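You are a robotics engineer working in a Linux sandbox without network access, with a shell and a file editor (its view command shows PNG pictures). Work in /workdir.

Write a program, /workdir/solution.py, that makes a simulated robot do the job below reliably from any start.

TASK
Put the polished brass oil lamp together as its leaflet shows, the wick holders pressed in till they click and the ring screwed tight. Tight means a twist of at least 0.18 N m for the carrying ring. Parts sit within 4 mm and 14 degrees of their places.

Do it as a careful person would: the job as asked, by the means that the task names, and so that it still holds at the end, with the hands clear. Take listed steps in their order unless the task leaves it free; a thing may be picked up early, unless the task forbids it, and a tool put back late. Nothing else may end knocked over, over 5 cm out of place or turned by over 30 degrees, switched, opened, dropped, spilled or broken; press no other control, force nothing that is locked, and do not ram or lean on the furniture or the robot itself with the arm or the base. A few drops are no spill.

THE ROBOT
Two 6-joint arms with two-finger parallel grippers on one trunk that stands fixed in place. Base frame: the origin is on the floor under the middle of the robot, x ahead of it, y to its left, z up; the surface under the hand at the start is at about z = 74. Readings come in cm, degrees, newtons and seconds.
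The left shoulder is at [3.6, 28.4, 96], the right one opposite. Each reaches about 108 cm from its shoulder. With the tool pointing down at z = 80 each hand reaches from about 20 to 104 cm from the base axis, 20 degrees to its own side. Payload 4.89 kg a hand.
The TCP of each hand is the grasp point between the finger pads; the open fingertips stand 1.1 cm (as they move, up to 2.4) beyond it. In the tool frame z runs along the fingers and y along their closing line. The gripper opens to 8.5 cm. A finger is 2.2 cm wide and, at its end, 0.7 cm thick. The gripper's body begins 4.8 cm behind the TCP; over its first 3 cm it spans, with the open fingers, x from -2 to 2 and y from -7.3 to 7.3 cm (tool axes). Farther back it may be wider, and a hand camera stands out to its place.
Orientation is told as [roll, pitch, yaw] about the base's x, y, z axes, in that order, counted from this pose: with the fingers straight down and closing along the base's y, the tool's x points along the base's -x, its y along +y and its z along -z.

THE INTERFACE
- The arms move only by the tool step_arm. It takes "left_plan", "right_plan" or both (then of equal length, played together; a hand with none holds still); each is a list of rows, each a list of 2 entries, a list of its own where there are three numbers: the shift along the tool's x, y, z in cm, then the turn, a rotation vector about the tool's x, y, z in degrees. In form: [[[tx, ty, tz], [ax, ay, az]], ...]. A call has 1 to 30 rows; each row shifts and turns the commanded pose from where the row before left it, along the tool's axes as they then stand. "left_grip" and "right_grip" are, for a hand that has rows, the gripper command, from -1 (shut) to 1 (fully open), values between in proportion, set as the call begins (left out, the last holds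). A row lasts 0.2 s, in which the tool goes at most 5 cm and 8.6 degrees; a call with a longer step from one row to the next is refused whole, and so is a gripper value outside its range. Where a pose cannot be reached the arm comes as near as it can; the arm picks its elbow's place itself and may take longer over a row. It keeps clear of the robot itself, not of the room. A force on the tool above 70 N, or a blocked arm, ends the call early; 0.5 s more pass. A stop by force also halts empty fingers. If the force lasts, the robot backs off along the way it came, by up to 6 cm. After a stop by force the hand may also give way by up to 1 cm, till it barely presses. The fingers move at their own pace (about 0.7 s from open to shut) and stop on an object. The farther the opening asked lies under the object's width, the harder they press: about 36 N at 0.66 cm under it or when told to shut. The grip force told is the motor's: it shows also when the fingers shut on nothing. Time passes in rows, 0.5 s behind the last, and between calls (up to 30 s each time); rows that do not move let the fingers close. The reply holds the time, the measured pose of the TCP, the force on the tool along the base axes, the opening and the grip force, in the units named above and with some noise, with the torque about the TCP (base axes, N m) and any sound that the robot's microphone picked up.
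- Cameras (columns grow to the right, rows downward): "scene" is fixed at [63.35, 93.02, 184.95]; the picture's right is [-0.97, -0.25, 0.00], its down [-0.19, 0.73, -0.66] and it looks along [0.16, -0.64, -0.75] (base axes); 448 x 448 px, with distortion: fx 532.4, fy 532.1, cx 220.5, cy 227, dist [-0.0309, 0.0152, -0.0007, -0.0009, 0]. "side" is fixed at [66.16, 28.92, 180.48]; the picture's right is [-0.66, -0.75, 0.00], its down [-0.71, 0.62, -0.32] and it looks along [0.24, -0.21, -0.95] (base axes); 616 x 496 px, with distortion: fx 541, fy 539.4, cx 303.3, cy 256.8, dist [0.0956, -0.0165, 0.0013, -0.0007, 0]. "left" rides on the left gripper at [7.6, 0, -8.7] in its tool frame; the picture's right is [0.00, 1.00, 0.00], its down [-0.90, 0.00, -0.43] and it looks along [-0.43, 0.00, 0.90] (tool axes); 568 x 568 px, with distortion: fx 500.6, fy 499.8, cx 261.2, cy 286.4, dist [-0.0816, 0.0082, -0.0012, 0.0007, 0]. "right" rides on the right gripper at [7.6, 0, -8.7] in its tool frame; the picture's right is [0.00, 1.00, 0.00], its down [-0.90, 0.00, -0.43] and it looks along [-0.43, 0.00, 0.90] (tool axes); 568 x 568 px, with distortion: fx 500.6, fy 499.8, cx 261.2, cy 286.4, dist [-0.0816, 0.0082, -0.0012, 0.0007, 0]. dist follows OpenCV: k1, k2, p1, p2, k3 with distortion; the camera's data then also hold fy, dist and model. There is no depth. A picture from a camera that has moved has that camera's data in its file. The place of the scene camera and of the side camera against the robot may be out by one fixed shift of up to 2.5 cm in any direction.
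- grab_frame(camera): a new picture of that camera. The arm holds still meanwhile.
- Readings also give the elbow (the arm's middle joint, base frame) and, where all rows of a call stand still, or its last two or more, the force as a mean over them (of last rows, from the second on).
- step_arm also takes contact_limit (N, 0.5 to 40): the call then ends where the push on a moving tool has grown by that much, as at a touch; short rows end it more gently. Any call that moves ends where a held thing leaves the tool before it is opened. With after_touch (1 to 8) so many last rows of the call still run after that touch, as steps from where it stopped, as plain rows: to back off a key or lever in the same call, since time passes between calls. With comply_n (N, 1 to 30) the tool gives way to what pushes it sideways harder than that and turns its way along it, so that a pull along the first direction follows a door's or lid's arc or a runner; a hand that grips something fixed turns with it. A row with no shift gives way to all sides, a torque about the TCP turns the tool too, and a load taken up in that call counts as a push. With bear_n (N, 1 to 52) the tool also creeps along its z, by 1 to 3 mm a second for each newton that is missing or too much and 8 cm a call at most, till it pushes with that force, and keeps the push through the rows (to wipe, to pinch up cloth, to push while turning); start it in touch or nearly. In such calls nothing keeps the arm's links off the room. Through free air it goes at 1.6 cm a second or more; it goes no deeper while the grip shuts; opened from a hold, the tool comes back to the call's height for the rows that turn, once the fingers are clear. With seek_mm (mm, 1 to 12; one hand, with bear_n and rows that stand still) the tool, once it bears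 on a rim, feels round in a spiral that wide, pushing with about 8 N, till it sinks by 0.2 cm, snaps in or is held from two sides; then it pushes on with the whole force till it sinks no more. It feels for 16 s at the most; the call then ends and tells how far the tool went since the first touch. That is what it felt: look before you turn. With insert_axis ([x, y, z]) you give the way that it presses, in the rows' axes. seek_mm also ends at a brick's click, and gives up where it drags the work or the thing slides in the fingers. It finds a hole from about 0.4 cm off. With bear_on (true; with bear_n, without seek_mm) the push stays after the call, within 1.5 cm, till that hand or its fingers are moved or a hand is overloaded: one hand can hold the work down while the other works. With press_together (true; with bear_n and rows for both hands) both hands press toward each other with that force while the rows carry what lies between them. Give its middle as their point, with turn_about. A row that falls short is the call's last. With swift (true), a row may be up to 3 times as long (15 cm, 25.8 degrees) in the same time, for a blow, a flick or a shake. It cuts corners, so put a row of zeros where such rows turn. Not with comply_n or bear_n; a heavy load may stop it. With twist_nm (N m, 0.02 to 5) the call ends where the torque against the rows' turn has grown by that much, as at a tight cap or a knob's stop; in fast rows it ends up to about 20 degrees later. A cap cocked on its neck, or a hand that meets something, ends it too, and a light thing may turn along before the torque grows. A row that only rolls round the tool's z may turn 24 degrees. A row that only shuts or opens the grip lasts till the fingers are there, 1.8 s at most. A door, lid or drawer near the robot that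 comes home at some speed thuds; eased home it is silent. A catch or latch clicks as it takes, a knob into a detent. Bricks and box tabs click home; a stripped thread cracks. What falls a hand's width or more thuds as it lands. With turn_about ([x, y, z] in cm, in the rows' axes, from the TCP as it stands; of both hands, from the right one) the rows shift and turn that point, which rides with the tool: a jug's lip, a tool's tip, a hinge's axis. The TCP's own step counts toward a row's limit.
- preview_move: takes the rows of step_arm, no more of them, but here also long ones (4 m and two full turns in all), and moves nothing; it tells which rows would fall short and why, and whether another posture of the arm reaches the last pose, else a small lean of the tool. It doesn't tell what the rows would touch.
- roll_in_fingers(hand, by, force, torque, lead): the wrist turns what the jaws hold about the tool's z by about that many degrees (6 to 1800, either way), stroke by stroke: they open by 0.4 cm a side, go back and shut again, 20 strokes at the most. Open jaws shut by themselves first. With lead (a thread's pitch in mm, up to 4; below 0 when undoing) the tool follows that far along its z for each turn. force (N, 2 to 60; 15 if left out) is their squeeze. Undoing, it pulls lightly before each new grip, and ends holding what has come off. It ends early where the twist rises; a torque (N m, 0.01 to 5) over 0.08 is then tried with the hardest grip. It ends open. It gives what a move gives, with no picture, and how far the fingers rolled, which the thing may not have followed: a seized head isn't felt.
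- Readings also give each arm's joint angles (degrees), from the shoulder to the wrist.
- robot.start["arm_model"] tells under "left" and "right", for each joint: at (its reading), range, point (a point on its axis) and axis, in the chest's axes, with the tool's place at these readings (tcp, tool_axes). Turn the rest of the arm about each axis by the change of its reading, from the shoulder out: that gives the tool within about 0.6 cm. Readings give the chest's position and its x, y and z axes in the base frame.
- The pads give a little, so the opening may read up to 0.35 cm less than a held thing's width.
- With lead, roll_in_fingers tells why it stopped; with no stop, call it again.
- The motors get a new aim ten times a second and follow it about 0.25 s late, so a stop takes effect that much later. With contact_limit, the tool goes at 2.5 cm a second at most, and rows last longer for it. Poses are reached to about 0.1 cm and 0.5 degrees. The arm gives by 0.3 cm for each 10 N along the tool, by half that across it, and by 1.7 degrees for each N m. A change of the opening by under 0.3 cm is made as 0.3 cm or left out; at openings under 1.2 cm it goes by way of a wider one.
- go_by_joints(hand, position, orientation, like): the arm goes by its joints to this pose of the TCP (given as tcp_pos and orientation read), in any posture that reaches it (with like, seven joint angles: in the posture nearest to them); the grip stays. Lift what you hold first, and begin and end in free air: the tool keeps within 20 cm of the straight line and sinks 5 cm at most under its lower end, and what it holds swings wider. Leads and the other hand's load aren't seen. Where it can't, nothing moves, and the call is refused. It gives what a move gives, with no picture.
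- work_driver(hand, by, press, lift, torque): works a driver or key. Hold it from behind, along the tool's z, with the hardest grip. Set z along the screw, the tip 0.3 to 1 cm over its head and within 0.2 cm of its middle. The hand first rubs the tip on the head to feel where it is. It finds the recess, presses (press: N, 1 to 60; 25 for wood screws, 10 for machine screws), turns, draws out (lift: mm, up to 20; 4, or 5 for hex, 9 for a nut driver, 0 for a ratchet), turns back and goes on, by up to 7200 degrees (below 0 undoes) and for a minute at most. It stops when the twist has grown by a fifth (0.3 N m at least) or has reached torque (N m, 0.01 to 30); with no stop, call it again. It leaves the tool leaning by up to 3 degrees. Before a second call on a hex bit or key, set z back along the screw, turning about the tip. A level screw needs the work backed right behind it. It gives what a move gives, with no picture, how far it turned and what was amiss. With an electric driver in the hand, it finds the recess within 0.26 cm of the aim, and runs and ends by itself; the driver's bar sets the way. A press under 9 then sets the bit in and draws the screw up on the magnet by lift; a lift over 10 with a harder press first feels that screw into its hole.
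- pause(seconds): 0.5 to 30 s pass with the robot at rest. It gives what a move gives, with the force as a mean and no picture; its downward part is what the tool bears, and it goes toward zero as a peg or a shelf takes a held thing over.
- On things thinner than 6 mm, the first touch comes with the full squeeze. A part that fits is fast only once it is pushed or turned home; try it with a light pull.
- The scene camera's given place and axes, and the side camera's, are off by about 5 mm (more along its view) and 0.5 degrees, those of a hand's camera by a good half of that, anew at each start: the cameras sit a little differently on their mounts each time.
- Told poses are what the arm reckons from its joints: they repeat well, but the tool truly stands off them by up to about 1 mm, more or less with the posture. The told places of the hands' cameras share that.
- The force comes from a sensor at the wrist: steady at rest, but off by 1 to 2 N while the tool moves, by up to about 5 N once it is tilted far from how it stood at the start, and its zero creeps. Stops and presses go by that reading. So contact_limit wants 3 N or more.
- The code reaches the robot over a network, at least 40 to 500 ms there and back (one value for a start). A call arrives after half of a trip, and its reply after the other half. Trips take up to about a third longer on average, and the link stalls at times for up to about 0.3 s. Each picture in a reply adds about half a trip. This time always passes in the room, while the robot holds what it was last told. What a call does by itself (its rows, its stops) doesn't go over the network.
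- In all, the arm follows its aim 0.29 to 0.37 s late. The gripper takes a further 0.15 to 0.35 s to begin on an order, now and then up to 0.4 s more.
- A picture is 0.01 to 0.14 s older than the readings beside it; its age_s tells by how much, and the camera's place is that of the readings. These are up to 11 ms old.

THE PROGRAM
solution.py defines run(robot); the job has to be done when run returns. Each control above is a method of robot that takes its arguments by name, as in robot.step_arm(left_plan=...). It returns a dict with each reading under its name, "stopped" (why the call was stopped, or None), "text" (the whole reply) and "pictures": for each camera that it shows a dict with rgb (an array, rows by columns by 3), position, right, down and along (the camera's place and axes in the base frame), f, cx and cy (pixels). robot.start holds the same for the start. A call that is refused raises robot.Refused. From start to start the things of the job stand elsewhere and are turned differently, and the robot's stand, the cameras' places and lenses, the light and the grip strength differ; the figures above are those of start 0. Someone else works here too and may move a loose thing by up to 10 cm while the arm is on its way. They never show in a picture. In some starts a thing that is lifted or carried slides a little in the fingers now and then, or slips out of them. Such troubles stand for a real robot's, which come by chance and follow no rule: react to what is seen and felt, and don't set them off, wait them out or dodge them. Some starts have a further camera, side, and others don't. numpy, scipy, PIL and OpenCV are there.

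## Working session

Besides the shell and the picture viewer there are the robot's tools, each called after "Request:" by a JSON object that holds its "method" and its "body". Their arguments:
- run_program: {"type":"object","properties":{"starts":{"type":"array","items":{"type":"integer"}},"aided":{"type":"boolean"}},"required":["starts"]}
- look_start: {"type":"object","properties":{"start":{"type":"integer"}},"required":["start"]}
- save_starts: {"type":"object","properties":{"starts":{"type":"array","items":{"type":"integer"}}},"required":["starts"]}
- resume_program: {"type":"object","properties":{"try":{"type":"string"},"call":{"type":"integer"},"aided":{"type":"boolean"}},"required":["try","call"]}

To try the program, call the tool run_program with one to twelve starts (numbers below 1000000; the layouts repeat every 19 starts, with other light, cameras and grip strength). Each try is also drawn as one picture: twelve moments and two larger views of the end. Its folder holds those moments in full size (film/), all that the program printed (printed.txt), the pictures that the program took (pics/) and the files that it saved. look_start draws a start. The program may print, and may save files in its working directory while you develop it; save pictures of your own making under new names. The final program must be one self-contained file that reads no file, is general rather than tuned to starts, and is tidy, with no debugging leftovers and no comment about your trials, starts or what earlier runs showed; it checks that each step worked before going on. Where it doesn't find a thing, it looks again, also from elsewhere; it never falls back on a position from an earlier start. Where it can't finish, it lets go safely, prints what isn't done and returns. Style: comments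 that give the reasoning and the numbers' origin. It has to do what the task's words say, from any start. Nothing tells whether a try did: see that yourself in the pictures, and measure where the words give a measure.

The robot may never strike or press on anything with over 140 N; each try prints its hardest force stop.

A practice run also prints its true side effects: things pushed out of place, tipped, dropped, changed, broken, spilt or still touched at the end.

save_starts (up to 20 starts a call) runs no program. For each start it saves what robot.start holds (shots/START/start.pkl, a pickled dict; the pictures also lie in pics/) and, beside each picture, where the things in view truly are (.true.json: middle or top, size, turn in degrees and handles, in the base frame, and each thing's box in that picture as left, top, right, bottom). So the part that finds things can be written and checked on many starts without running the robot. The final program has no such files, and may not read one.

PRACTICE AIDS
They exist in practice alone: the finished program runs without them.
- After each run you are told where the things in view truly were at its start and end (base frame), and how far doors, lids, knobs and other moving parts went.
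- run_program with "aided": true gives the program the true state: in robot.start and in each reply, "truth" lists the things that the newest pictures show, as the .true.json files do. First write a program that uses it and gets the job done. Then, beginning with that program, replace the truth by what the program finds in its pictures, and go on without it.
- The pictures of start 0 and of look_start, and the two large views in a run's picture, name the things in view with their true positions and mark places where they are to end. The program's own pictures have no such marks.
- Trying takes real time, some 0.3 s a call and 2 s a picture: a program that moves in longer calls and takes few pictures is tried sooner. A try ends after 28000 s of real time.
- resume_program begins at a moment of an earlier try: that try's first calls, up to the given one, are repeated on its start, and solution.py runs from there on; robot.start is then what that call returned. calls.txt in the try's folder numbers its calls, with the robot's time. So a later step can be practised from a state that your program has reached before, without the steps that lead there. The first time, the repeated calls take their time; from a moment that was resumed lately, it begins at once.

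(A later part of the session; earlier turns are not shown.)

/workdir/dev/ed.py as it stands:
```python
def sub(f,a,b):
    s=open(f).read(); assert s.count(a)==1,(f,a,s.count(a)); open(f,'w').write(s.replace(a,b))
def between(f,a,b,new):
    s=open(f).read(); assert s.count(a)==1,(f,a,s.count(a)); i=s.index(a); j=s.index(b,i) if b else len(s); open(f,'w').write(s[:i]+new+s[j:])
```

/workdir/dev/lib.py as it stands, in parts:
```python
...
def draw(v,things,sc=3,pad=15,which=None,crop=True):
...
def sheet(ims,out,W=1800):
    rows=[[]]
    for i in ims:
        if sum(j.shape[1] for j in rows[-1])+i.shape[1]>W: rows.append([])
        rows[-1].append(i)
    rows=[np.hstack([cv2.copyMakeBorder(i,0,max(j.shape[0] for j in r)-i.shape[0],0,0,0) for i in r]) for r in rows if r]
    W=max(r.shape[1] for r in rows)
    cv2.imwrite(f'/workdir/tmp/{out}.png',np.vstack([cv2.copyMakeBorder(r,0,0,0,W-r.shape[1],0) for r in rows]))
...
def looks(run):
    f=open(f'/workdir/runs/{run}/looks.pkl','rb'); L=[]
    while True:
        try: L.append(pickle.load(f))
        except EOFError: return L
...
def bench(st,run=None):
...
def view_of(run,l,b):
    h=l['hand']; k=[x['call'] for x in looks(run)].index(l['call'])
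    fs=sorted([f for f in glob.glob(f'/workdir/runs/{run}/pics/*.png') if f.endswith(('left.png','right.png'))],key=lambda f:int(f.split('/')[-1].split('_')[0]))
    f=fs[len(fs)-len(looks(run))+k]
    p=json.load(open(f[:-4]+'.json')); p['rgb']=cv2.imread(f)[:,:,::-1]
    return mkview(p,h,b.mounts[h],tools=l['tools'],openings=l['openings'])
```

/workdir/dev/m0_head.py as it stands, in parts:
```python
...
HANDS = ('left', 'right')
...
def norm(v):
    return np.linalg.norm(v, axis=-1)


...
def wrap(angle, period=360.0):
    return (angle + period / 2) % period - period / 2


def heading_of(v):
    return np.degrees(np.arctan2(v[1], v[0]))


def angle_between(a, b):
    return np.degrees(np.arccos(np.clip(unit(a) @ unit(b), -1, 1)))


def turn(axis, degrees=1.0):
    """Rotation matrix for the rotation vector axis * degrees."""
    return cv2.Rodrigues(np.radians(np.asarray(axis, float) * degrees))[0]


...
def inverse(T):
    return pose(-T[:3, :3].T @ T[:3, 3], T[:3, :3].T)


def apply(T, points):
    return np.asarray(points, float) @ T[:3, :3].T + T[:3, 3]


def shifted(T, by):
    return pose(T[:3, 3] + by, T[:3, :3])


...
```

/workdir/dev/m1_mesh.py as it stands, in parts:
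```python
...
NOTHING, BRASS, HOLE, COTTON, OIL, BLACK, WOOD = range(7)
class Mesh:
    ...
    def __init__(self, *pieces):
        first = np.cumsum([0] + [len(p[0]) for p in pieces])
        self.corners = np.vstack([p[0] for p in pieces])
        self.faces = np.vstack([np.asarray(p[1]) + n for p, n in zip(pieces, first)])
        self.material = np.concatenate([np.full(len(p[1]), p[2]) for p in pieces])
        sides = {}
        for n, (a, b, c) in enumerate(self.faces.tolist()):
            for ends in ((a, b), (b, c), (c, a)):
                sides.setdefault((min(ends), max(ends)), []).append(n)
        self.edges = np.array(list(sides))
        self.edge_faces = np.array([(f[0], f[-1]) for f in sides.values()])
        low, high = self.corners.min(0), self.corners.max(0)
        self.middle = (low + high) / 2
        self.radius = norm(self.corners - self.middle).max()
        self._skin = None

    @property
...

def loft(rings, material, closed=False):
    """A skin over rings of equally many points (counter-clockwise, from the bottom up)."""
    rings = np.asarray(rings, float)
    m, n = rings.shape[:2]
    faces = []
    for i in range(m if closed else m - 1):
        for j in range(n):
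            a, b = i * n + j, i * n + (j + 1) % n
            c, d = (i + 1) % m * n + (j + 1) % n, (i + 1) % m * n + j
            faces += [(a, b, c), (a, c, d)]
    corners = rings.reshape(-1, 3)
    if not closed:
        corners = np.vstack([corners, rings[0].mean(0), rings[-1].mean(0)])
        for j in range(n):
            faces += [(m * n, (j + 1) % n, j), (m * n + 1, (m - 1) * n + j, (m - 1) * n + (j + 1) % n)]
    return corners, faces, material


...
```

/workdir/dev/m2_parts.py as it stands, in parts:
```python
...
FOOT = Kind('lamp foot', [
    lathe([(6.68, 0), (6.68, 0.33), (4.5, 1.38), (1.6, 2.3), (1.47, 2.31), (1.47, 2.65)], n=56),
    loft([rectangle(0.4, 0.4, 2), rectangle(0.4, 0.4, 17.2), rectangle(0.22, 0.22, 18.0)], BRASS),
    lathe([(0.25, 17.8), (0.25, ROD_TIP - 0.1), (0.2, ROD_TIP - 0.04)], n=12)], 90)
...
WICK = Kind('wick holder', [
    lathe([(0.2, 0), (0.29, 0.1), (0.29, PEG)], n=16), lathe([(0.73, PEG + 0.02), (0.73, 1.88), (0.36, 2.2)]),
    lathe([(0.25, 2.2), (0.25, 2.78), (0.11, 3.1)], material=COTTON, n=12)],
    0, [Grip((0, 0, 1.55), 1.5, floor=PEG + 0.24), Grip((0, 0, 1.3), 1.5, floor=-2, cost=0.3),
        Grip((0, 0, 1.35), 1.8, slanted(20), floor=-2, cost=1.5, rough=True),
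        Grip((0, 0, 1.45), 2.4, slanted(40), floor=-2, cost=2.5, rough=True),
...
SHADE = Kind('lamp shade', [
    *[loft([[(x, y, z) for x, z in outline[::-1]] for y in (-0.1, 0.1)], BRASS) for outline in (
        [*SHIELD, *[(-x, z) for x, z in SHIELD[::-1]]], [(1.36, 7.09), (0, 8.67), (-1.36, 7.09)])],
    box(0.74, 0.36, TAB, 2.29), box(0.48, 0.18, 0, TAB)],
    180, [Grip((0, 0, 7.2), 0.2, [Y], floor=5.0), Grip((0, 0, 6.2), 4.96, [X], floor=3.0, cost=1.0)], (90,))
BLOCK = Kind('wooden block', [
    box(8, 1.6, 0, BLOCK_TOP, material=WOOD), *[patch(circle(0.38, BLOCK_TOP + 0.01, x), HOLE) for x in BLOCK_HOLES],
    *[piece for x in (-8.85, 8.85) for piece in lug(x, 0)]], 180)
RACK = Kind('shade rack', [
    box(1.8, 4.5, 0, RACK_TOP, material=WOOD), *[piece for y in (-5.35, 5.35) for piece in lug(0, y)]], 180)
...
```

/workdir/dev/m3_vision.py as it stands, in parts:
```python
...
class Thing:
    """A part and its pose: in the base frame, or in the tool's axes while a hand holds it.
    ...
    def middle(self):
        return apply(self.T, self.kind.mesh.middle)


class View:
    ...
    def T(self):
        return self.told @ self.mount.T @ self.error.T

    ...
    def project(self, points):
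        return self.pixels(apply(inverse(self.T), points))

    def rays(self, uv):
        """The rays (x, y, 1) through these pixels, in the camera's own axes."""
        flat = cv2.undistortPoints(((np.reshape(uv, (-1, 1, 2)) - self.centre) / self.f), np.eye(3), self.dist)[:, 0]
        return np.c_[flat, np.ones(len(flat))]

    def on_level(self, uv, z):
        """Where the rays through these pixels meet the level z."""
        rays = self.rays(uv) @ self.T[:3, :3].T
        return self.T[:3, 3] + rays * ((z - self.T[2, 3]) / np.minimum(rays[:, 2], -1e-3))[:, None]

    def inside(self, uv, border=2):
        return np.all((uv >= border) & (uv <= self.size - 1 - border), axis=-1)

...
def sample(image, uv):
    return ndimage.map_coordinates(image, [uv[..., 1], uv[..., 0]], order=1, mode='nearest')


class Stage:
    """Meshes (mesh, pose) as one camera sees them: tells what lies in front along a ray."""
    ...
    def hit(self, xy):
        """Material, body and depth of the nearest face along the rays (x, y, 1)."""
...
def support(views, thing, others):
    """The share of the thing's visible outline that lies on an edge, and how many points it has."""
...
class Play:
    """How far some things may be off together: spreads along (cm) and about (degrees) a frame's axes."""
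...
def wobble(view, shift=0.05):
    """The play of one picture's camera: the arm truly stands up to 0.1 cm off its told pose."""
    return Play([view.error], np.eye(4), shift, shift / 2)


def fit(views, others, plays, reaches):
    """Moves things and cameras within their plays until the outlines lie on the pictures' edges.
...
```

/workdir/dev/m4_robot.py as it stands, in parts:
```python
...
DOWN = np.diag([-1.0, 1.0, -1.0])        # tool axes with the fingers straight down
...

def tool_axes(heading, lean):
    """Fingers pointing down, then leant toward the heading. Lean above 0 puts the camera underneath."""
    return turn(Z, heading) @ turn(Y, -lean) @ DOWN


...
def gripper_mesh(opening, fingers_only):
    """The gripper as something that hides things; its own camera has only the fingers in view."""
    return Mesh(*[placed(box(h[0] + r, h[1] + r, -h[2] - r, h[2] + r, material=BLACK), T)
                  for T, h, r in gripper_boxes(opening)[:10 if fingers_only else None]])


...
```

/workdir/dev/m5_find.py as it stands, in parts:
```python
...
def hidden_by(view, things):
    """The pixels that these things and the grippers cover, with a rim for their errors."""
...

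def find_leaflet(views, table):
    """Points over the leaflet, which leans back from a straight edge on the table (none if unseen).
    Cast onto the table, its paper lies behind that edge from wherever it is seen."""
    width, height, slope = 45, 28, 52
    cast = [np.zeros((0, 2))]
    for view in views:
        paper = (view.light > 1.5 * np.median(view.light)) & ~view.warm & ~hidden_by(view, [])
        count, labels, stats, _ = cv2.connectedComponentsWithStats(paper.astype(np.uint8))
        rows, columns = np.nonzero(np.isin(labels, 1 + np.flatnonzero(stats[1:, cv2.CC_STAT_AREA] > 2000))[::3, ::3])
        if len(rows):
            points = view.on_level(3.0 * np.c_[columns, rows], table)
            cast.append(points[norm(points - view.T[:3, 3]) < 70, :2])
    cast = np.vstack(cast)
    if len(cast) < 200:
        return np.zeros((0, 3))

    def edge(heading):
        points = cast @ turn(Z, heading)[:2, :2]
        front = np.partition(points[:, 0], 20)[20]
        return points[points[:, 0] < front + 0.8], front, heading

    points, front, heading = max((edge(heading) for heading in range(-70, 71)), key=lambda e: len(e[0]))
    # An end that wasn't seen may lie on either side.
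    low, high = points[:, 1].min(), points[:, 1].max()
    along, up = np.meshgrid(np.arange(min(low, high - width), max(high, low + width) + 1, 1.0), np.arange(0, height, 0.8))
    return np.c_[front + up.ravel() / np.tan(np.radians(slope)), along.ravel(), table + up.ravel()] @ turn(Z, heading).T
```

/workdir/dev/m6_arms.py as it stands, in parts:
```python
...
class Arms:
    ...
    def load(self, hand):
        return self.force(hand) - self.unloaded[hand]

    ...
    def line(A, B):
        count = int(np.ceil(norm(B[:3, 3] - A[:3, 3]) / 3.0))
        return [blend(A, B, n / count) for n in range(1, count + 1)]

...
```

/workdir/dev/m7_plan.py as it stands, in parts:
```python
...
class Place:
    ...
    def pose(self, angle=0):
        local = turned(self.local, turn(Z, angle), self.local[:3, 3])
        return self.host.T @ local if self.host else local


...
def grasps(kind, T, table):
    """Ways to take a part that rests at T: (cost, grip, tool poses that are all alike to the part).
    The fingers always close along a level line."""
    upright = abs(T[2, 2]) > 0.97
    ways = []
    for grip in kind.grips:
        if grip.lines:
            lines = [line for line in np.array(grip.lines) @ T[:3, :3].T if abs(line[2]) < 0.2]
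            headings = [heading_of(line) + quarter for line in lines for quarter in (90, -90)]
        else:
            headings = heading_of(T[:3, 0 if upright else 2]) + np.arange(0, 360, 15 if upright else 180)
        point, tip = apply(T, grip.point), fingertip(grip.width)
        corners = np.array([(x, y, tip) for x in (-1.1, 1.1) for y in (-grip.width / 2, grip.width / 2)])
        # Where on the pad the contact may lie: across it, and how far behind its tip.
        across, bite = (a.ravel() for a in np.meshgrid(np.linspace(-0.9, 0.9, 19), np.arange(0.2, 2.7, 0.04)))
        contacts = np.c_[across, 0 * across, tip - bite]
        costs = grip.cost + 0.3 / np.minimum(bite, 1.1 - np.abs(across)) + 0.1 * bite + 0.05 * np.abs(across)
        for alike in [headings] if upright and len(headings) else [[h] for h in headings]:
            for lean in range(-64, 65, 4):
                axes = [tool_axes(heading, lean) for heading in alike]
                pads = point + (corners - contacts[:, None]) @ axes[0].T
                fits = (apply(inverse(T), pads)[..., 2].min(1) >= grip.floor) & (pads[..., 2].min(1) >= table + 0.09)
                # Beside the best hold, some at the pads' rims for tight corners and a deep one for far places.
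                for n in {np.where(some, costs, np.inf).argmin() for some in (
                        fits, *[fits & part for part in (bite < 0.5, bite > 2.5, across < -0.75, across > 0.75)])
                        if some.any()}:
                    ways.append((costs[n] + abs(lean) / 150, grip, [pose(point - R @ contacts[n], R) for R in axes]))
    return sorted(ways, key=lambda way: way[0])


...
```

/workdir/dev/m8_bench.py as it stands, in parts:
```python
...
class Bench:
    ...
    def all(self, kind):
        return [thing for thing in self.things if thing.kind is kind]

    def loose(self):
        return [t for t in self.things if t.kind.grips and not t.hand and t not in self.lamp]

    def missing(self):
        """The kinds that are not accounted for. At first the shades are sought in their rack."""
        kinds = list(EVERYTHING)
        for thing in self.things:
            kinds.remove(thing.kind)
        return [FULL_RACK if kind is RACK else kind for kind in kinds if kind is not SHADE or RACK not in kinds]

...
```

View /workdir/tmp/odd.png

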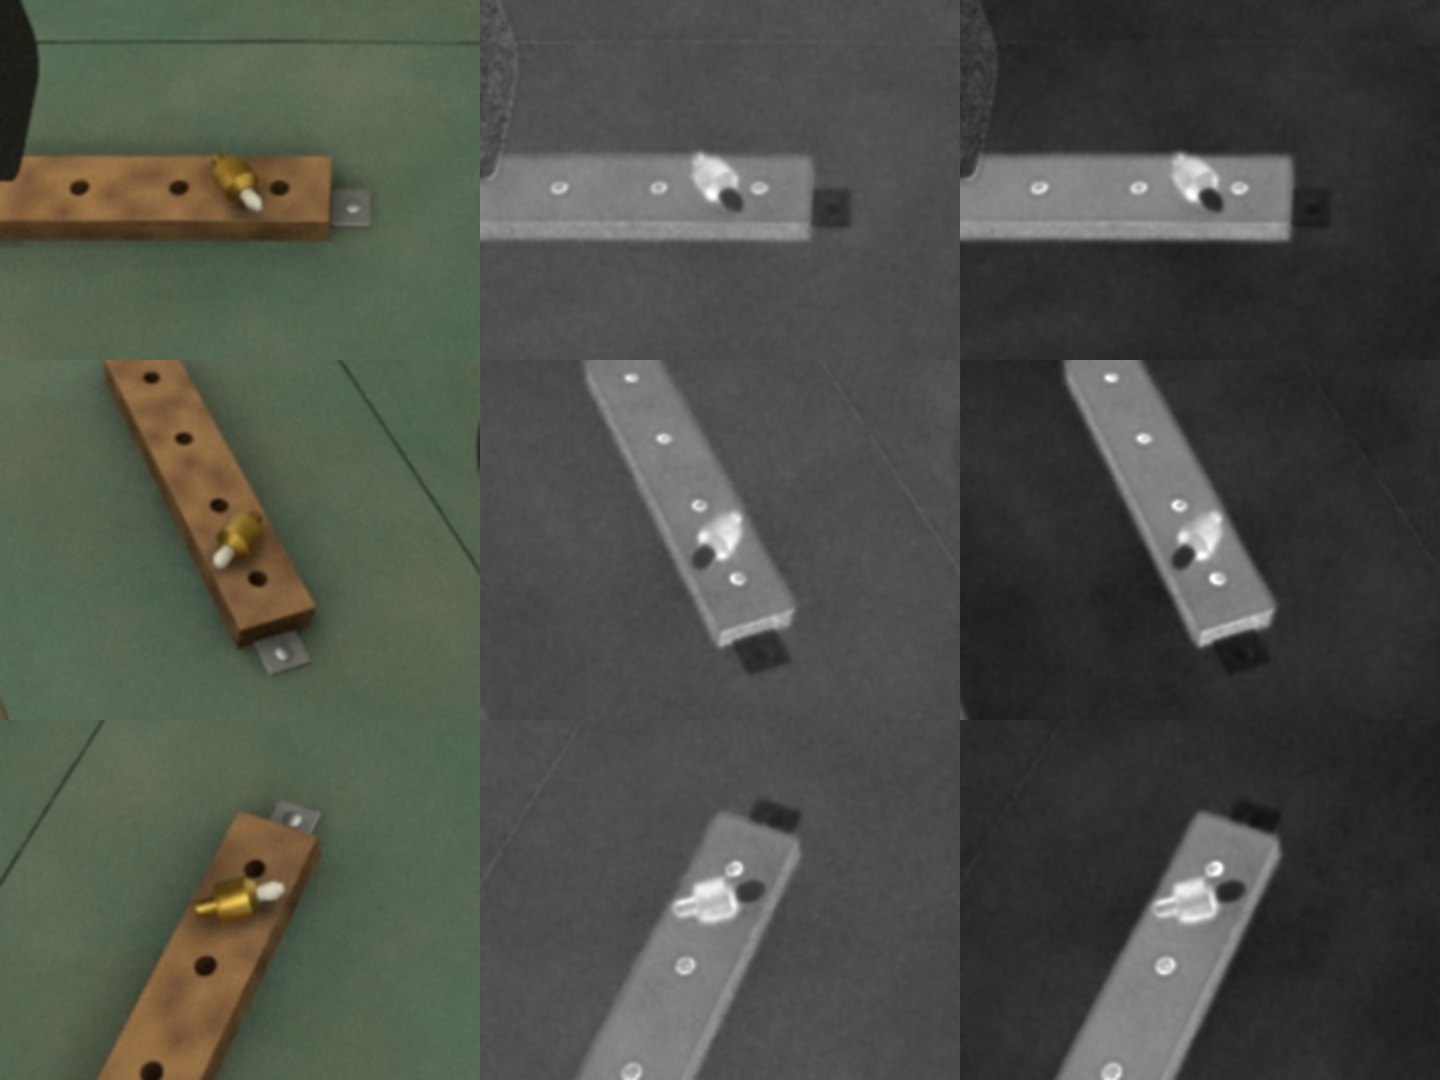

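```bash
cd /workdir/dev; cat > t_col.py <<'E'
from lib import *
for run in sorted(glob.glob('/workdir/runs/01[15]_*')):
    run=run.split('/')[-1]; L=looks(run)
    st=pickle.load(open(sorted(glob.glob(f'/workdir/runs/{run}/state_*.pkl'),key=lambda f:int(f.split('_')[-1][:-4]))[0],'rb')); b=bench(st,run)
    S={h:{m:[] for m in (BRASS,WOOD,COTTON,NOTHING)} for h in HANDS}
    for l in L[:18]:
        v=view_of(run,l,b)
        stg=Stage(v,[(t.kind.mesh,t.T) for t in b.things]+v.grippers)
        g=np.stack(np.meshgrid(np.arange(4,564,4.),np.arange(4,564,4.)),-1).reshape(-1,2)
        m=np.concatenate([stg.hit(v.rays(c)[:,:2])[0] for c in np.array_split(g,20)]).reshape(140,140)
        for k in S[v.hand]:
            e=ndimage.binary_erosion(m==k,iterations=1 if k!=COTTON else 0+1) if k!=COTTON else m==k
            uv=g[e.ravel()]
            S[v.hand][k].append(np.c_[sample(v.gold/v.light,uv),sample(v.yellow/v.light,uv),sample(v.light,uv)/np.median(v.light)])
    for h in HANDS:
        o=f'{run[4:]:9s}{h[0]}'
        for k,n,ps in ((BRASS,'brass',(3,10,50)),(WOOD,'wood',(50,90,98)),(COTTON,'cot',(25,50))):
            a=np.vstack(S[h][k])
            if len(a): o+=f' {n} '+(str(np.percentile(a[:,0],ps)) if k!=COTTON else str(np.percentile(a[:,2],ps))+str(np.percentile(a[:,1],(50,75))))
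        print(o)
E
python3 t_col.py
```

```text
start1   l brass [0.18 0.25 0.35] wood [-0.02  0.04  0.11] cot [1.5  1.65][-0.02  0.01]
start1   r brass [0.15 0.21 0.35] wood [0.   0.04 0.08] cot [1.67 1.85][0.02 0.03]
start2   l brass [0.19 0.24 0.34] wood [-0.01  0.03  0.07] cot [1.46 1.74][-0.04 -0.02]
start2   r brass [0.16 0.22 0.36] wood [-0.01  0.03  0.08] cot [1.6  1.83][-0.    0.01]
start3   l brass [0.16 0.23 0.35] wood [-0.01  0.04  0.08] cot [1.27 1.85][-0.03  0.01]
start3   r brass [0.14 0.21 0.35] wood [-0.01  0.03  0.07] cot [1.61 1.82][-0.02  0.  ]
start4   l brass [0.23 0.28 0.39] wood [0.04 0.07 0.14] cot [1.36 1.69][0.04 0.06]
start4   r brass [0.18 0.23 0.37] wood [-0.01  0.04  0.09] cot [1.44 1.78][-0.01  0.03]
start100 l brass [0.2  0.25 0.36] wood [-0.    0.04  0.07] cot [1.21 1.8 ][0.   0.05]
start100 r brass [0.15 0.22 0.35] wood [-0.03  0.02  0.06] cot [1.59 1.87][-0.03 -0.01]
start101 l brass [0.17 0.23 0.31] wood [-0.03  0.03  0.06] cot [1.37 1.66][-0.03 -0.01]
start101 r brass [0.16 0.2  0.33] wood [-0.02  0.03  0.07] cot [1.53 1.78][-0.01  0.02]
start102 l brass [0.24 0.29 0.39] wood [0.04 0.08 0.12] cot [1.65 1.85][0.08 0.09]
start102 r brass [0.13 0.2  0.33] wood [-0.06 -0.01  0.02] cot [1.68 1.97][-0.1  -0.08]
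start103 l brass [0.24 0.28 0.39] wood [0.03 0.06 0.11] cot [1.31 1.64][0.03 0.07]
start103 r brass [0.18 0.24 0.36] wood [-0.01  0.03  0.06] cot [1.62 1.86][-0.02  0.01]
start104 l brass [0.21 0.27 0.36] wood [0.01 0.06 0.12] cot [1.45 1.68][0.04 0.07]
start104 r brass [0.18 0.23 0.36] wood [0.   0.04 0.08] cot [1.43 1.69][0.01 0.03]
start105 l brass [0.18 0.25 0.37] wood [-0.    0.04  0.09] cot [1.46 1.7 ][-0.    0.02]
start105 r brass [0.13 0.19 0.35] wood [-0.02  0.03  0.08] cot [1.48 1.76][-0.04 -0.01]
start106 l brass [0.2  0.26 0.37] wood [-0.01  0.07  0.11] cot [1.81 1.97][-0.03 -0.01]
start106 r brass [0.13 0.19 0.34] wood [-0.03  0.01  0.05] cot [1.57 1.88][-0.05 -0.03]
start107 l brass [0.16 0.23 0.34] wood [-0.04  0.02  0.03] cot [1.44 1.68][-0.05 -0.02]
start107 r brass [0.14 0.2  0.33] wood [-0.03  0.01  0.05] cot [1.53 1.73][-0.03 -0.01]
```

```bash
cd /workdir/dev; cp -r /workdir/dev /workdir/tmp/dev_bak_015; cat > /tmp/e.py <<'E'
import sys; sys.path.insert(0,'/workdir/dev')
from ed import *
# mesh: skin with materials
between('m1_mesh.py','        self._skin = None\n','\n\ndef loft','''        # Points over the surface, one to each 0.35 cm cell, and their materials.
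        tri = self.corners[self.faces]
        area = norm(np.cross(tri[:, 1] - tri[:, 0], tri[:, 2] - tri[:, 0])) / 2
        face = np.repeat(np.arange(len(tri)), np.ceil(area * 40).astype(int))
        weights = np.random.default_rng(0).dirichlet((1, 1, 1), len(face))
        points = np.vstack([tri.reshape(-1, 3), np.einsum('nk,nkd->nd', weights, tri[face])])
        kept = np.unique(np.floor(points / 0.35) @ (1, 1e3, 1e6), return_index=True)[1]
        self.skin, self.skin_material = points[kept], np.r_[np.repeat(self.material, 3), self.material[face]][kept]
''')
# generic finder
sub('m5_find.py','''def find_leaflet(views, table):''','''class Clue:
    """The brass and the cotton in one picture that the known things don't explain."""

    def __init__(self, view, things):
        usual = np.median(view.light)
        # Gold over light reads 0.2 to 0.4 on brass and under 0.12 on wood; cotton is 1.5 times as light as the table.
        brass = (view.gold > 0.17 * view.light) & (view.light > 0.3 * usual)
        white = ~view.warm & (view.light > 1.3 * usual)
        self.view, self.new = view, brass & ~hidden_by(view, [t for t in things if t.kind not in (BLOCK, RACK)])
        # A point of a sought part gains on its own colour, and loses the farther it lies from all that could hide it.
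        off = np.minimum(ndimage.distance_transform_edt(~(brass | white | hidden_by(view, []))) / 14, 1)
        self.merits = np.pad([0.3 * self.new - off, 0.3 * white - off], ((0, 0), (1, 1), (1, 1)))

    def merit(self, points, cotton=False):
        uv = np.clip(self.view.project(points).round() + 1, 0, self.view.size + 1).astype(int)
        return self.merits[np.asarray(cotton, int), uv[..., 1], uv[..., 0]]


def hunt(clues, things, middle, shift, swing):
    """Moves of the things about the middle (base frame), the best first, that put their skins on the clues
    of all pictures. The best of many random guesses each climb by ever smaller random steps."""
    rng = np.random.default_rng(0)
    material = np.concatenate([t.kind.mesh.skin_material for t in things])
    some = rng.choice(np.flatnonzero(np.isin(material, (BRASS, COTTON))), 120)
    points = np.vstack([apply(t.T, t.kind.mesh.skin) for t in things])[some] - middle
    spread = np.r_[np.broadcast_to(shift, 3), np.broadcast_to(swing, 3)]

    def merit(moves):
        turns = Rotation.from_rotvec(moves[:, 3:], degrees=True).as_matrix().transpose(0, 2, 1)
        moved = middle + moves[:, None, :3] + points @ turns
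        return sum(clue.merit(moved, material[some] == COTTON).mean(1) for clue in clues)

    moves = rng.uniform(-1, 1, (6000, 6)) * spread
    moves = moves[np.argsort(-merit(moves))[:30]]
    for scale in np.geomspace(1, 0.05, 24):
        steps = rng.normal(size=(30, 20, 6)) * scale * np.minimum(spread, (0.6, 0.6, 0.6, 25, 25, 25))
        tries = moves[:, None] + steps * (np.arange(20) > 0)[:, None]
        moves = tries[np.arange(30), merit(tries.reshape(-1, 6)).reshape(30, 20).argmax(1)]
    return [pose(middle + move[:3], turn(move[3:])) @ pose(-middle) for move in moves[np.argsort(-merit(moves))]]


def detect_anyhow(views, things, kind, table, leaflet):
    """A part of this kind in any pose, such as on the block or leaning on something, where the last
    picture and another show unexplained brass; or None."""
    clues = [Clue(view, things) for view in views]
    count, _, stats, middles = cv2.connectedComponentsWithStats(clues[-1].new.astype(np.uint8))
    best = (0.7, None)
    for n in sorted(range(1, count), key=lambda n: -stats[n, cv2.CC_STAT_AREA]):
        ray = np.array([views[-1].on_level(middles[n], z)[0] for z in np.arange(table + 0.3, table + 22, 0.2)])
        merit = ndimage.uniform_filter1d(sum(clue.merit(ray) for clue in clues[:-1]), 3)
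        seed = ray[merit.argmax()]
        if stats[n, cv2.CC_STAT_AREA] < 60 or merit.max() < 0.1 or (norm(leaflet - seed) < 2).any():
            continue
        guess, axes = Thing(kind, pose(seed - kind.mesh.middle)), []
        for move in hunt(clues, [guess], seed, 0.6 * kind.mesh.radius, 180):
            if len(axes) < 5 and all(angle_between(move[:3, 2], axis) > 15 for axis in axes):
                axes.append(move[:3, 2])
                thing = Thing(kind, move @ guess.T)
                fit(views, things, [Play([thing], pose(thing.middle), 0.3, 8)], (6, 4, 3, 2))
                shares = [share for share, count in (support([view], thing, things) for view in views) if count >= 20]
                if len(shares) > 1 and apply(thing.T, kind.mesh.corners)[:, 2].min() > table - 0.3:
                    best = max(best, (np.mean(shares), thing), key=lambda pair: pair[0])
    thing = best[1]
    if thing and not kind.spin:
        # As in its resting poses, a round part's own x is level.
        thing.T = thing.T @ pose(R=turn(Z, heading_of(thing.T[2, :3]) - 90))
    return thing


def find_leaflet(views, table):''')
E
python3 /tmp/e.py; cat > t_odd.py <<'E'
from lib import *
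import time
def case(run,calls,kind):
    L=[l for l in looks(run) if l['call'] in calls]
    b=bench(L[0],run); views=[view_of(run,l,b) for l in L]
    if kind not in b.missing():
        cand=[t for t in b.loose() if t.kind is kind]
        print('not missing'); return
    for k in range(2,len(views)+1):
        t0=time.time(); t=detect_anyhow(views[:k],b.things,kind,b.table,b.leaflet)
        tr=min((q for q in L[0]['truth'] if q['name']==kind.name),key=lambda q:norm(t.middle-q['centre']) if t else 0)
        print(run,k,round(time.time()-t0,1),t and (t.middle,angle_between(t.T[:3,2],Z),t.T[2,0].round(2),[np.round(support([v],t,b.things),2) for v in views]),tr['centre'],tr['tilt'])
case('015_start105',(320,322,324),WICK)
E
python3 t_odd.py; python3 - <<'E'
import sys; sys.path.insert(0,'/workdir/dev')
import time; t=time.time()
from lib import *
print(time.time()-t); t=time.time(); gripper_mesh(3.3,False); print(time.time()-t, len(FOOT.mesh.skin), len(WICK.mesh.skin))
E
```

```text
015_start105 2 0.5 (array([ 72.66, -13.5 ,  76.04]), np.float64(78.95327932019552), np.float64(-0.0), [array([ 0.94, 34.  ]), array([ 0.74, 34.  ]), array([ 0.95, 42.  ])]) [72.7, -13.5, 76.2] 90
015_start105 3 0.6 (array([ 72.63, -13.52,  76.13]), np.float64(74.36844855282648), np.float64(0.0), [array([ 0.67, 33.  ]), array([ 0.56, 32.  ]), array([ 0.95, 41.  ])]) [72.7, -13.5, 76.2] 90
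0.38214850425720215
0.008911848068237305 3183 112
```

```bash
cd /workdir/dev; cat > t_odd.py <<'E'
from lib import *
import time
run='015_start105'; L=[l for l in looks(run) if l['call'] in (320,322,324)]
b=bench(L[0],run); views=[view_of(run,l,b) for l in L]
t=detect_anyhow(views,b.things,WICK,b.table,b.leaflet)
ims=[draw(v,b.things+[t],sc=6,which=[t],pad=50) for v in views]
blk=b.all(BLOCK)[0]
for v in views: print(support([v],blk,b.things))
for it in range(3):
    pl=[Play([t],pose(t.middle),0.3,15)]+[wobble(v,0.07) for v in views]+[Play([blk],np.eye(4),0,0)]
    fit(views,b.things+[t],pl,(5,3,2,2)); print(t.middle,angle_between(t.T[:3,2],Z),heading_of(t.T[:3,2]),[np.round(support([v],t,b.things),2) for v in views],[p.used for p in pl[1:4]])
ims+=[draw(v,b.things+[t],sc=6,which=[t],pad=50) for v in views]
sheet(ims,'odd',1200)
E
python3 t_odd.py
```

```text
(np.float64(0.9937888198757764), 161)
(np.float64(0.9882352941176471), 170)
(np.float64(0.9918367346938776), 245)
[ 72.6  -13.51  76.18] 88.49169260017125 -144.83612392161214 [array([ 0.92, 37.  ]), array([ 0.94, 35.  ]), array([ 0.96, 46.  ])] [array([ 0.16,  0.26, -0.45, -0.12,  0.09, -0.04]), array([ 0.45,  0.27, -0.39, -0.17,  0.18, -0.05]), array([-0.53,  0.16, -0.17, -0.02, -0.17,  0.01])]
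[ 72.6  -13.51  76.19] 89.60106348506709 -144.44855213253533 [array([ 0.92, 37.  ]), array([ 0.94, 34.  ]), array([ 0.95, 44.  ])] [array([-0.02,  0.  , -0.33, -0.03,  0.02, -0.05]), array([ 0.08, -0.01, -0.33, -0.05,  0.04, -0.01]), array([-0.1 ,  0.07, -0.23,  0.01, -0.03,  0.03])]
[ 72.6  -13.51  76.19] 89.74399505310191 -144.39134302266675 [array([ 0.95, 37.  ]), array([ 0.94, 34.  ]), array([ 0.95, 44.  ])] [array([-0.07, -0.04, -0.28, -0.01, -0.01, -0.05]), array([ 0.03, -0.06, -0.3 , -0.03,  0.02, -0.  ]), array([-0.05,  0.04, -0.18,  0.02, -0.02,  0.03])]
```

View /workdir/tmp/odd.png

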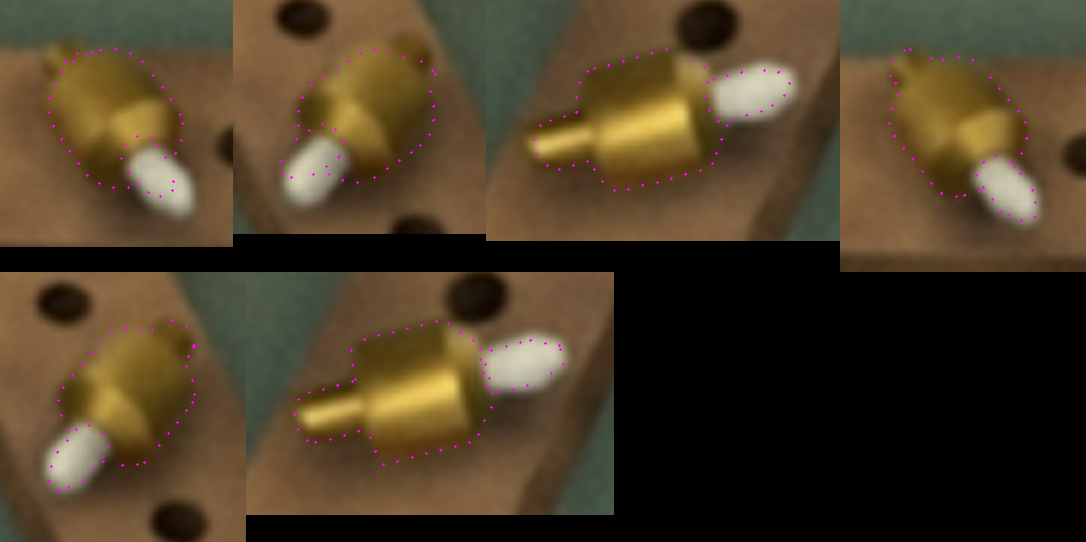

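```bash
cd /workdir/dev; cat > /tmp/e.py <<'E'
import sys; sys.path.insert(0,'/workdir/dev')
from ed import *
sub('m5_find.py','''                fit(views, things, [Play([thing], pose(thing.middle), 0.3, 8)], (6, 4, 3, 2))
''','''                for reaches in ((7, 5, 4), (5, 3, 2, 2)):
                    fit(views, things, [Play([thing], pose(thing.middle), 0.3, 15)], reaches)
''')
E
python3 /tmp/e.py; cat > t_any.py <<'E'
from lib import *
import time
for run in sys.argv[1:]:
    L=looks(run)
    st=pickle.load(open(sorted(glob.glob(f'/workdir/runs/{run}/state_*.pkl'),key=lambda f:int(f.split('_')[-1][:-4]))[0],'rb')); b=bench(st,run)
    V=[view_of(run,l,b) for l in L[:18]]
    for t in b.loose():
        if t.kind is SHADE: continue
        vs=[v for v in V if v.inside(v.project(t.middle[None]),60)[0] and support([v],t,b.things)[1]>20]
        if len(vs)<2: continue
        vs=vs[-3:]; others=[o for o in b.things if o is not t]
        t0=time.time(); f=detect_anyhow(vs,others,t.kind,b.table,b.leaflet)
        if f is None: print(run,t.kind.name,len(vs),'NONE'); continue
        d=norm(f.middle-t.middle); a=angle_between(f.T[:3,2],t.T[:3,2]); sp=wrap(heading_of((inverse(t.T)@f.T)[:3,0]),t.kind.spin) if t.kind.spin else 0
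        if d>.15 or a>4 or abs(sp)>4: print(run,t.kind.name,len(vs),round(time.time()-t0,1),'d %.2f ax %.1f spin %.1f'%(d,a,sp),np.round(support(vs,f,others),2),np.round(support(vs,t,others),2))
    print(run,'done')
E
time python3 t_any.py 015_start100 015_start101 015_start102 015_start103
```

```text
015_start100 carrying ring 3 0.8 d 0.15 ax 1.2 spin 4.0 [  1. 209.] [  0.96 210.  ]
015_start100 wick holder 3 0.6 d 0.05 ax 6.0 spin 0.0 [  0.92 102.  ] [  0.98 104.  ]
015_start100 wick holder 3 0.6 d 0.11 ax 29.7 spin 0.0 [ 0.84 67.  ] [ 0.98 86.  ]
015_start100 done
015_start101 drip pan 3 NONE
015_start101 shade bracket 3 NONE
015_start101 wick holder 3 0.6 d 0.12 ax 22.4 spin 0.0 [  0.74 101.  ] [  0.98 109.  ]
015_start101 font lid 3 0.9 d 0.30 ax 0.7 spin 0.0 [  0.94 178.  ] [  0.94 176.  ]
015_start101 wick holder 3 0.6 d 0.08 ax 15.4 spin 0.0 [ 0.92 97.  ] [  0.98 101.  ]
015_start101 done
015_start102 drip pan 3 NONE
015_start102 shade bracket 3 0.7 d 0.01 ax 177.0 spin 0.0 [  0.66 453.  ] [  0.77 575.  ]
015_start102 wick holder 3 NONE
015_start102 wick holder 3 NONE
015_start102 done
015_start103 shade bracket 3 NONE
015_start103 baluster 3 0.6 d 0.07 ax 179.4 spin 0.0 [  0.82 238.  ] [  0.81 239.  ]
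015_start103 wick holder 3 0.5 d 0.03 ax 8.0 spin 0.0 [  0.97 106.  ] [  0.94 106.  ]
015_start103 font lid 2 NONE
015_start103 wick holder 3 0.7 d 0.09 ax 9.2 spin 0.0 [ 0.89 84.  ] [ 0.9 87. ]
015_start103 wick holder 3 0.6 d 0.05 ax 8.6 spin 0.0 [ 0.95 95.  ] [ 0.92 97.  ]
015_start103 done
real	0m42.198s
user	0m41.395s
sys	0m0.763s
```

```bash
cd /workdir/dev; cat > /tmp/e.py <<'E'
import sys; sys.path.insert(0,'/workdir/dev')
from ed import *
between('m5_find.py','''        brass = (view.gold > 0.17''','''        self.view, self.new''','''        brass = ndimage.binary_dilation((view.gold > 0.17 * view.light) & (view.light > 0.3 * usual))
        white = ndimage.binary_dilation(~view.warm & (view.light > 1.3 * usual))
''')
between('m5_find.py','''    some = rng.choice''','''    spread = np.r_''','''    points = np.vstack([apply(t.T, t.kind.mesh.skin) for t in things]) - middle
    # Each point that is taken lies farthest from those before it, so tips and rims are among them.
    some, gaps = [], np.where(np.isin(material, (BRASS, COTTON)), 1e3 + norm(points), 0)
    for _ in range(80):
        some.append(gaps.argmax())
        gaps = np.minimum(gaps, norm(points - points[some[-1]]))
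''')
sub('m5_find.py','moves[:, None, :3] + points @ turns\n        return sum(clue.merit(moved, material[some] == COTTON).mean(1) for clue in clues)','moves[:, None, :3] + points[some] @ turns\n        cotton = material[some] == COTTON\n        return sum(clue.merit(moved, cotton) @ (1 + 3 * cotton) for clue in clues)')
sub('m5_find.py','seed = ray[merit.argmax()]','seed = ray[merit > merit.max() - 0.05].mean(0)')
E
python3 /tmp/e.py; time python3 t_any.py 015_start100 015_start101 015_start102 015_start103
```

```text
015_start100 shade bracket 3 1.4 d 0.02 ax 4.0 spin 0.0 [  0.89 502.  ] [  0.89 526.  ]
015_start100 carrying ring 3 0.8 d 0.15 ax 1.1 spin 4.6 [  0.99 211.  ] [  0.96 210.  ]
015_start100 done
015_start101 shade bracket 3 NONE
015_start101 font lid 3 0.7 d 0.21 ax 0.6 spin 0.0 [  0.97 175.  ] [  0.94 176.  ]
015_start101 done
015_start102 shade bracket 3 0.6 d 0.03 ax 178.9 spin -0.0 [  0.78 473.  ] [  0.77 575.  ]
015_start102 baluster 3 0.6 d 0.04 ax 4.5 spin 0.0 [  0.96 108.  ] [  0.97 115.  ]
015_start102 carrying ring 3 0.6 d 0.04 ax 1.0 spin 4.2 [  0.97 278.  ] [  0.97 280.  ]
015_start102 done
015_start103 shade bracket 3 NONE
015_start103 baluster 3 0.4 d 0.07 ax 179.3 spin 0.0 [  0.81 237.  ] [  0.81 239.  ]
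015_start103 wick holder 3 0.5 d 0.03 ax 8.1 spin 0.0 [  0.97 106.  ] [  0.94 106.  ]
015_start103 font lid 2 0.5 d 0.16 ax 0.4 spin 0.0 [  1. 168.] [  0.96 169.  ]
015_start103 done
real	0m43.396s
user	0m50.236s
sys	0m0.438s
```

```bash
cd /workdir/dev; cat > /tmp/e.py <<'E'
import sys; sys.path.insert(0,'/workdir/dev')
from ed import *
between('m5_find.py','''def detect_anyhow(''','''def find_leaflet''','''def poses_near(seed, kind, clues):
    """For each way in which the kind rests, the three best poses near the seed whose axes differ."""
    for rest in kind.rests:
        guess, axes = Thing(kind, shifted(rest, seed - apply(rest, kind.mesh.middle))), []
        for move in hunt(clues, [guess], seed, min(0.6 * kind.mesh.radius, 2.5), (50, 50, 180)):
            T = move @ guess.T
            if len(axes) < 3 and all(angle_between(T[:3, 2], axis) > 15 for axis in axes):
                axes.append(T[:3, 2])
                yield T


def detect_anyhow(views, things, kind, table, leaflet):
    """A part of this kind in any pose, such as on the block or leaning on something, where the last
    picture and another show unexplained brass; or None."""
    clues = [Clue(view, things) for view in views]
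    count, _, stats, middles = cv2.connectedComponentsWithStats(clues[-1].new.astype(np.uint8))
    best = (0.72, None)
    for middle in middles[1:][stats[1:, cv2.CC_STAT_AREA] >= 80]:
        ray = np.array([views[-1].on_level(middle, z)[0] for z in np.arange(table + 0.3, table + 22, 0.2)])
        merit = ndimage.uniform_filter1d(sum(clue.merit(ray) for clue in clues[:-1]), 3)
        seed = ray[merit > merit.max() - 0.05].mean(0)
        if merit.max() < 0.1 or (norm(leaflet - seed) < 2).any():
            continue
        for T in poses_near(seed, kind, clues):
            thing = Thing(kind, T)
            for reaches in ((7, 5, 4), (5, 3, 2, 2)):
                fit(views, things, [Play([thing], pose(thing.middle), 0.3, 15)], reaches)
            shares = [share for share, count in (support([view], thing, things) for view in views) if count >= 20]
            if len(shares) > 1 and apply(thing.T, kind.mesh.corners)[:, 2].min() > table - 0.3:
                best = max(best, (np.mean(shares), thing), key=lambda pair: pair[0])
    thing = best[1]
    if thing and not kind.spin:
        # As in its resting poses, a round part's own x is level.
        thing.T = thing.T @ pose(R=turn(Z, heading_of(thing.T[2, :3]) - 90))
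    return thing


''')
E
python3 /tmp/e.py; time python3 t_any.py 015_start100 015_start101 015_start102 015_start103 015_start104 015_start105; python3 t_odd.py | tail -3
```

```text
015_start100 carrying ring 3 1.0 d 0.15 ax 1.1 spin 4.6 [  0.99 211.  ] [  0.96 210.  ]
015_start100 wick holder 3 0.5 d 0.06 ax 5.2 spin 0.0 [  0.94 104.  ] [  0.98 104.  ]
015_start100 done
015_start101 font lid 3 0.9 d 0.22 ax 0.5 spin 0.0 [  0.94 177.  ] [  0.94 176.  ]
015_start101 done
015_start102 shade bracket 3 0.5 d 0.08 ax 6.9 spin 0.0 [  0.82 562.  ] [  0.77 575.  ]
015_start102 carrying ring 3 1.0 d 0.04 ax 0.9 spin 4.0 [  0.98 281.  ] [  0.97 280.  ]
015_start102 done
015_start103 shade bracket 3 1.0 d 0.07 ax 4.3 spin -0.0 [  0.98 401.  ] [  0.98 418.  ]
015_start103 baluster 3 1.3 d 0.07 ax 179.4 spin 0.0 [  0.81 242.  ] [  0.81 239.  ]
015_start103 wick holder 3 0.5 d 0.06 ax 8.8 spin 0.0 [  0.97 104.  ] [  0.94 106.  ]
015_start103 font lid 2 0.7 d 0.17 ax 0.5 spin 0.0 [  1. 168.] [  0.96 169.  ]
015_start103 done
015_start104 drip pan 3 NONE
015_start104 carrying ring 3 NONE
015_start104 wick holder 3 0.5 d 0.07 ax 4.7 spin 0.0 [  0.91 106.  ] [  0.72 108.  ]
015_start104 wick holder 3 0.5 d 0.05 ax 6.9 spin 0.0 [ 0.95 99.  ] [ 0.93 99.  ]
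015_start104 done
015_start105 shade bracket 3 NONE
015_start105 baluster 3 1.3 d 0.11 ax 179.4 spin 0.0 [  0.93 166.  ] [  0.95 166.  ]
015_start105 wick holder 3 0.4 d 0.01 ax 5.0 spin 0.0 [  0.96 106.  ] [  0.96 109.  ]
015_start105 done
[ 72.61 -13.5   76.16] 90.02330017408435 -144.35988456778588 [array([ 0.95, 37.  ]), array([ 0.94, 34.  ]), array([ 0.95, 44.  ])] [array([ 0.17,  0.25, -0.45, -0.12,  0.09, -0.04]), array([ 0.44,  0.26, -0.39, -0.17,  0.18, -0.06]), array([-0.53,  0.16, -0.17, -0.02, -0.17,  0.01])]
[ 72.6  -13.51  76.18] 89.87859139611729 -144.39215346666012 [array([ 0.95, 37.  ]), array([ 0.94, 34.  ]), array([ 0.95, 44.  ])] [array([-0.02,  0.  , -0.33, -0.03,  0.01, -0.05]), array([ 0.09, -0.01, -0.33, -0.06,  0.05, -0.01]), array([-0.1 ,  0.08, -0.23,  0.01, -0.03,  0.03])]
[ 72.6  -13.51  76.19] 89.75276692892959 -144.44392264818478 [array([ 0.94, 36.  ]), array([ 0.94, 34.  ]), array([ 0.93, 45.  ])] [array([-0.07, -0.02, -0.28, -0.01, -0.01, -0.05]), array([ 0.03, -0.07, -0.3 , -0.03,  0.02, -0.  ]), array([-0.06,  0.04, -0.18,  0.02, -0.02,  0.03])]
real	0m58.385s
user	1m9.526s
sys	0m0.721s
```

```bash
cd /workdir/dev; cat > /tmp/e.py <<'E'
import sys; sys.path.insert(0,'/workdir/dev')
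from ed import *
sub('m5_find.py','''                best = max(best, (np.mean(shares), thing), key=lambda pair: pair[0])''',
'''                # From above, a standing part looks much the same upside down, which is the less likely.
                best = max(best, (np.mean(shares) + 0.02 * thing.T[2, 2], thing), key=lambda pair: pair[0])''')
# banked grasps
sub('m4_robot.py','''def tool_axes(heading, lean):
    """Fingers pointing down, then leant toward the heading. Lean above 0 puts the camera underneath."""
    return turn(Z, heading) @ turn(Y, -lean) @ DOWN''','''def tool_axes(heading, lean, bank=0):
    """Fingers pointing down, then leant toward the heading. Lean above 0 puts the camera underneath;
    bank is the slope of the closing line."""
    return turn(Z, heading) @ turn(X, bank) @ turn(Y, -lean) @ DOWN''')
between('m7_plan.py','''    The fingers always close along a level line."""''','''        point, tip = apply''','''    The fingers close along a line that is level, or nearly so on a part that leans on something."""
    upright = abs(T[2, 2]) > 0.999
    ways = []
    for grip in kind.grips:
        around = [turn(Z, angle) @ X for angle in range(0, 180, 15 if abs(T[2, 2]) > 0.7 else 180)]
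        lines = [side * T[:3, :3] @ line for line in grip.lines or around for side in (1, -1)]
        lines = [line for line in lines if abs(line[2]) < (0.25 if grip.rough else 0.5)]
''')
sub('m7_plan.py','''        for alike in [headings] if upright and len(headings) else [[h] for h in headings]:
            for lean in range(-64, 65, 4):
                axes = [tool_axes(heading, lean) for heading in alike]''','''        for alike in [lines] if upright and lines else [[line] for line in lines]:
            bank = 0 if upright or grip.rough else np.degrees(np.arcsin(alike[0][2]))
            for lean in range(-64, 65, 4):
                axes = [tool_axes(heading_of(line) - 90, lean, bank) for line in alike]''')
sub('m7_plan.py','ways.append((costs[n] + abs(lean) / 150, grip,','ways.append((costs[n] + abs(lean) / 150 + abs(bank) / 40, grip,')
E
python3 /tmp/e.py; cat t_plan.py; grep -n "slanted" m2_parts.py
```

```text
exec(open('/workdir/dev/lib.py').read())
KN={k.name:k for k in (FOOT,*STACK,WICK,SHADE,BLOCK,RACK)}
class FakeRobot: start={}
def world(s):
    things=[]
    for t in truth0(s):
        k=KN.get(t['name'])
        if not k or k is SHADE: continue
        yaw=t['yaw']+(90 if k is WICK else 0)
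        things.append(Thing(k,pose((*t['centre'][:2],74),turn(Z,yaw))@k.rests[0]))
    sh=[t['centre'] for t in truth0(s) if t['name']=='lamp shade']
    if not [t for t in things if t.kind is FOOT]: things.append(Thing(FOOT,pose((sh[0][0]-4,np.mean([c[1] for c in sh])+37,74))))
    foot=[t for t in things if t.kind is FOOT][0]; p=foot.T[:3,3]
    things+=[Thing(BLOCK,pose(p+(-13,-24,0),turn(Z,90))),Thing(FULL_RACK,pose(p+(4,-37,0)))]
    j=Job(FakeRobot()); j.adopt(things); j.search=lambda k:None
    try: j.leaflet=np.load(f'/workdir/tmp/leaf{s}.npy')
    except: pass
    return j
def desc(T):
    h=heading_of(T[:3,1])-90; z=turn(Z,-h)@T[:3,2]
    return f'h{wrap(h):.0f} l{np.degrees(np.arctan2(z[0],-z[2])):.0f}'
if __name__=='__main__':
  for s in map(int,sys.argv[1:]):
    j=world(s); out=[]; t0=_time.time()
    pre=''
    for _ in range(5):
        m=j.shadowed()
        if not m: break
        t,tr=m; a=t.T@inverse(tr.held); pre+=f'EARLY {t.kind.name} {t.middle.round()} g{t.kind.grips.index(tr.grip)} {tr.hand[0]}{desc(a)}'; t.T=tr.place.pose(tr.angle); pre+=f'->{t.middle.round()} '
    pre+=f'({_time.time()-t0:.0f}s)'
    for k in [*STACK,WICK,WICK,WICK,WICK,SHADE,SHADE]:
        if not [t for t in j.loose() if t.kind is k]:
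            out.append('(unseen)'); t=Thing(k,j.goals(k)[0].pose()); j.things.append(t); j.lamp.append(t); continue
        goals=j.goals(k); o=k.name[-4:]+':'
        for _ in range(4):
            try: t,tr=j.choose(k,goals,[])
            except Lost: o+=' FAIL'; t=[t for t in j.loose() if t.kind is k][0]; t.T=goals[0].pose(); break
            a=t.T@inverse(tr.held); t.T=tr.place.pose(tr.angle); b=t.T@inverse(tr.held)
            bite=fingertip(tr.grip.width)-apply(tr.held,tr.grip.point)[2]
            o+=f' {tr.hand[0].upper()}{k.grips.index(tr.grip)}[{desc(a)}>{desc(b)} b{bite:.1f} c{tr.cost-tr.place.cost:.1f}]'
            if tr.place in goals: break
        j.lamp.append(t); out.append(o)
    print(s,j.lamp[0].T[:2,3],f'{_time.time()-t0:.0f}s',pre,' | '.join(out[5:10]),'worst stack',[o for o in out[:5]+out[10:] if 'FAIL' in o or o.count('[')>1],flush=True)
15:def slanted(*angles):
84:          Grip((0, 0, 3.33), 4.0, slanted(20, 35), floor=-2, cost=1.5, rough=True)], (104, 0))
89:        Grip((0, 0, 1.35), 1.8, slanted(20), floor=-2, cost=1.5, rough=True),
90:        Grip((0, 0, 1.45), 2.4, slanted(40), floor=-2, cost=2.5, rough=True),
91:        Grip((0, 0, 1.55), 3.1, [Z] + slanted(75), floor=-2, cost=3.5, rough=True)], (90,))
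```

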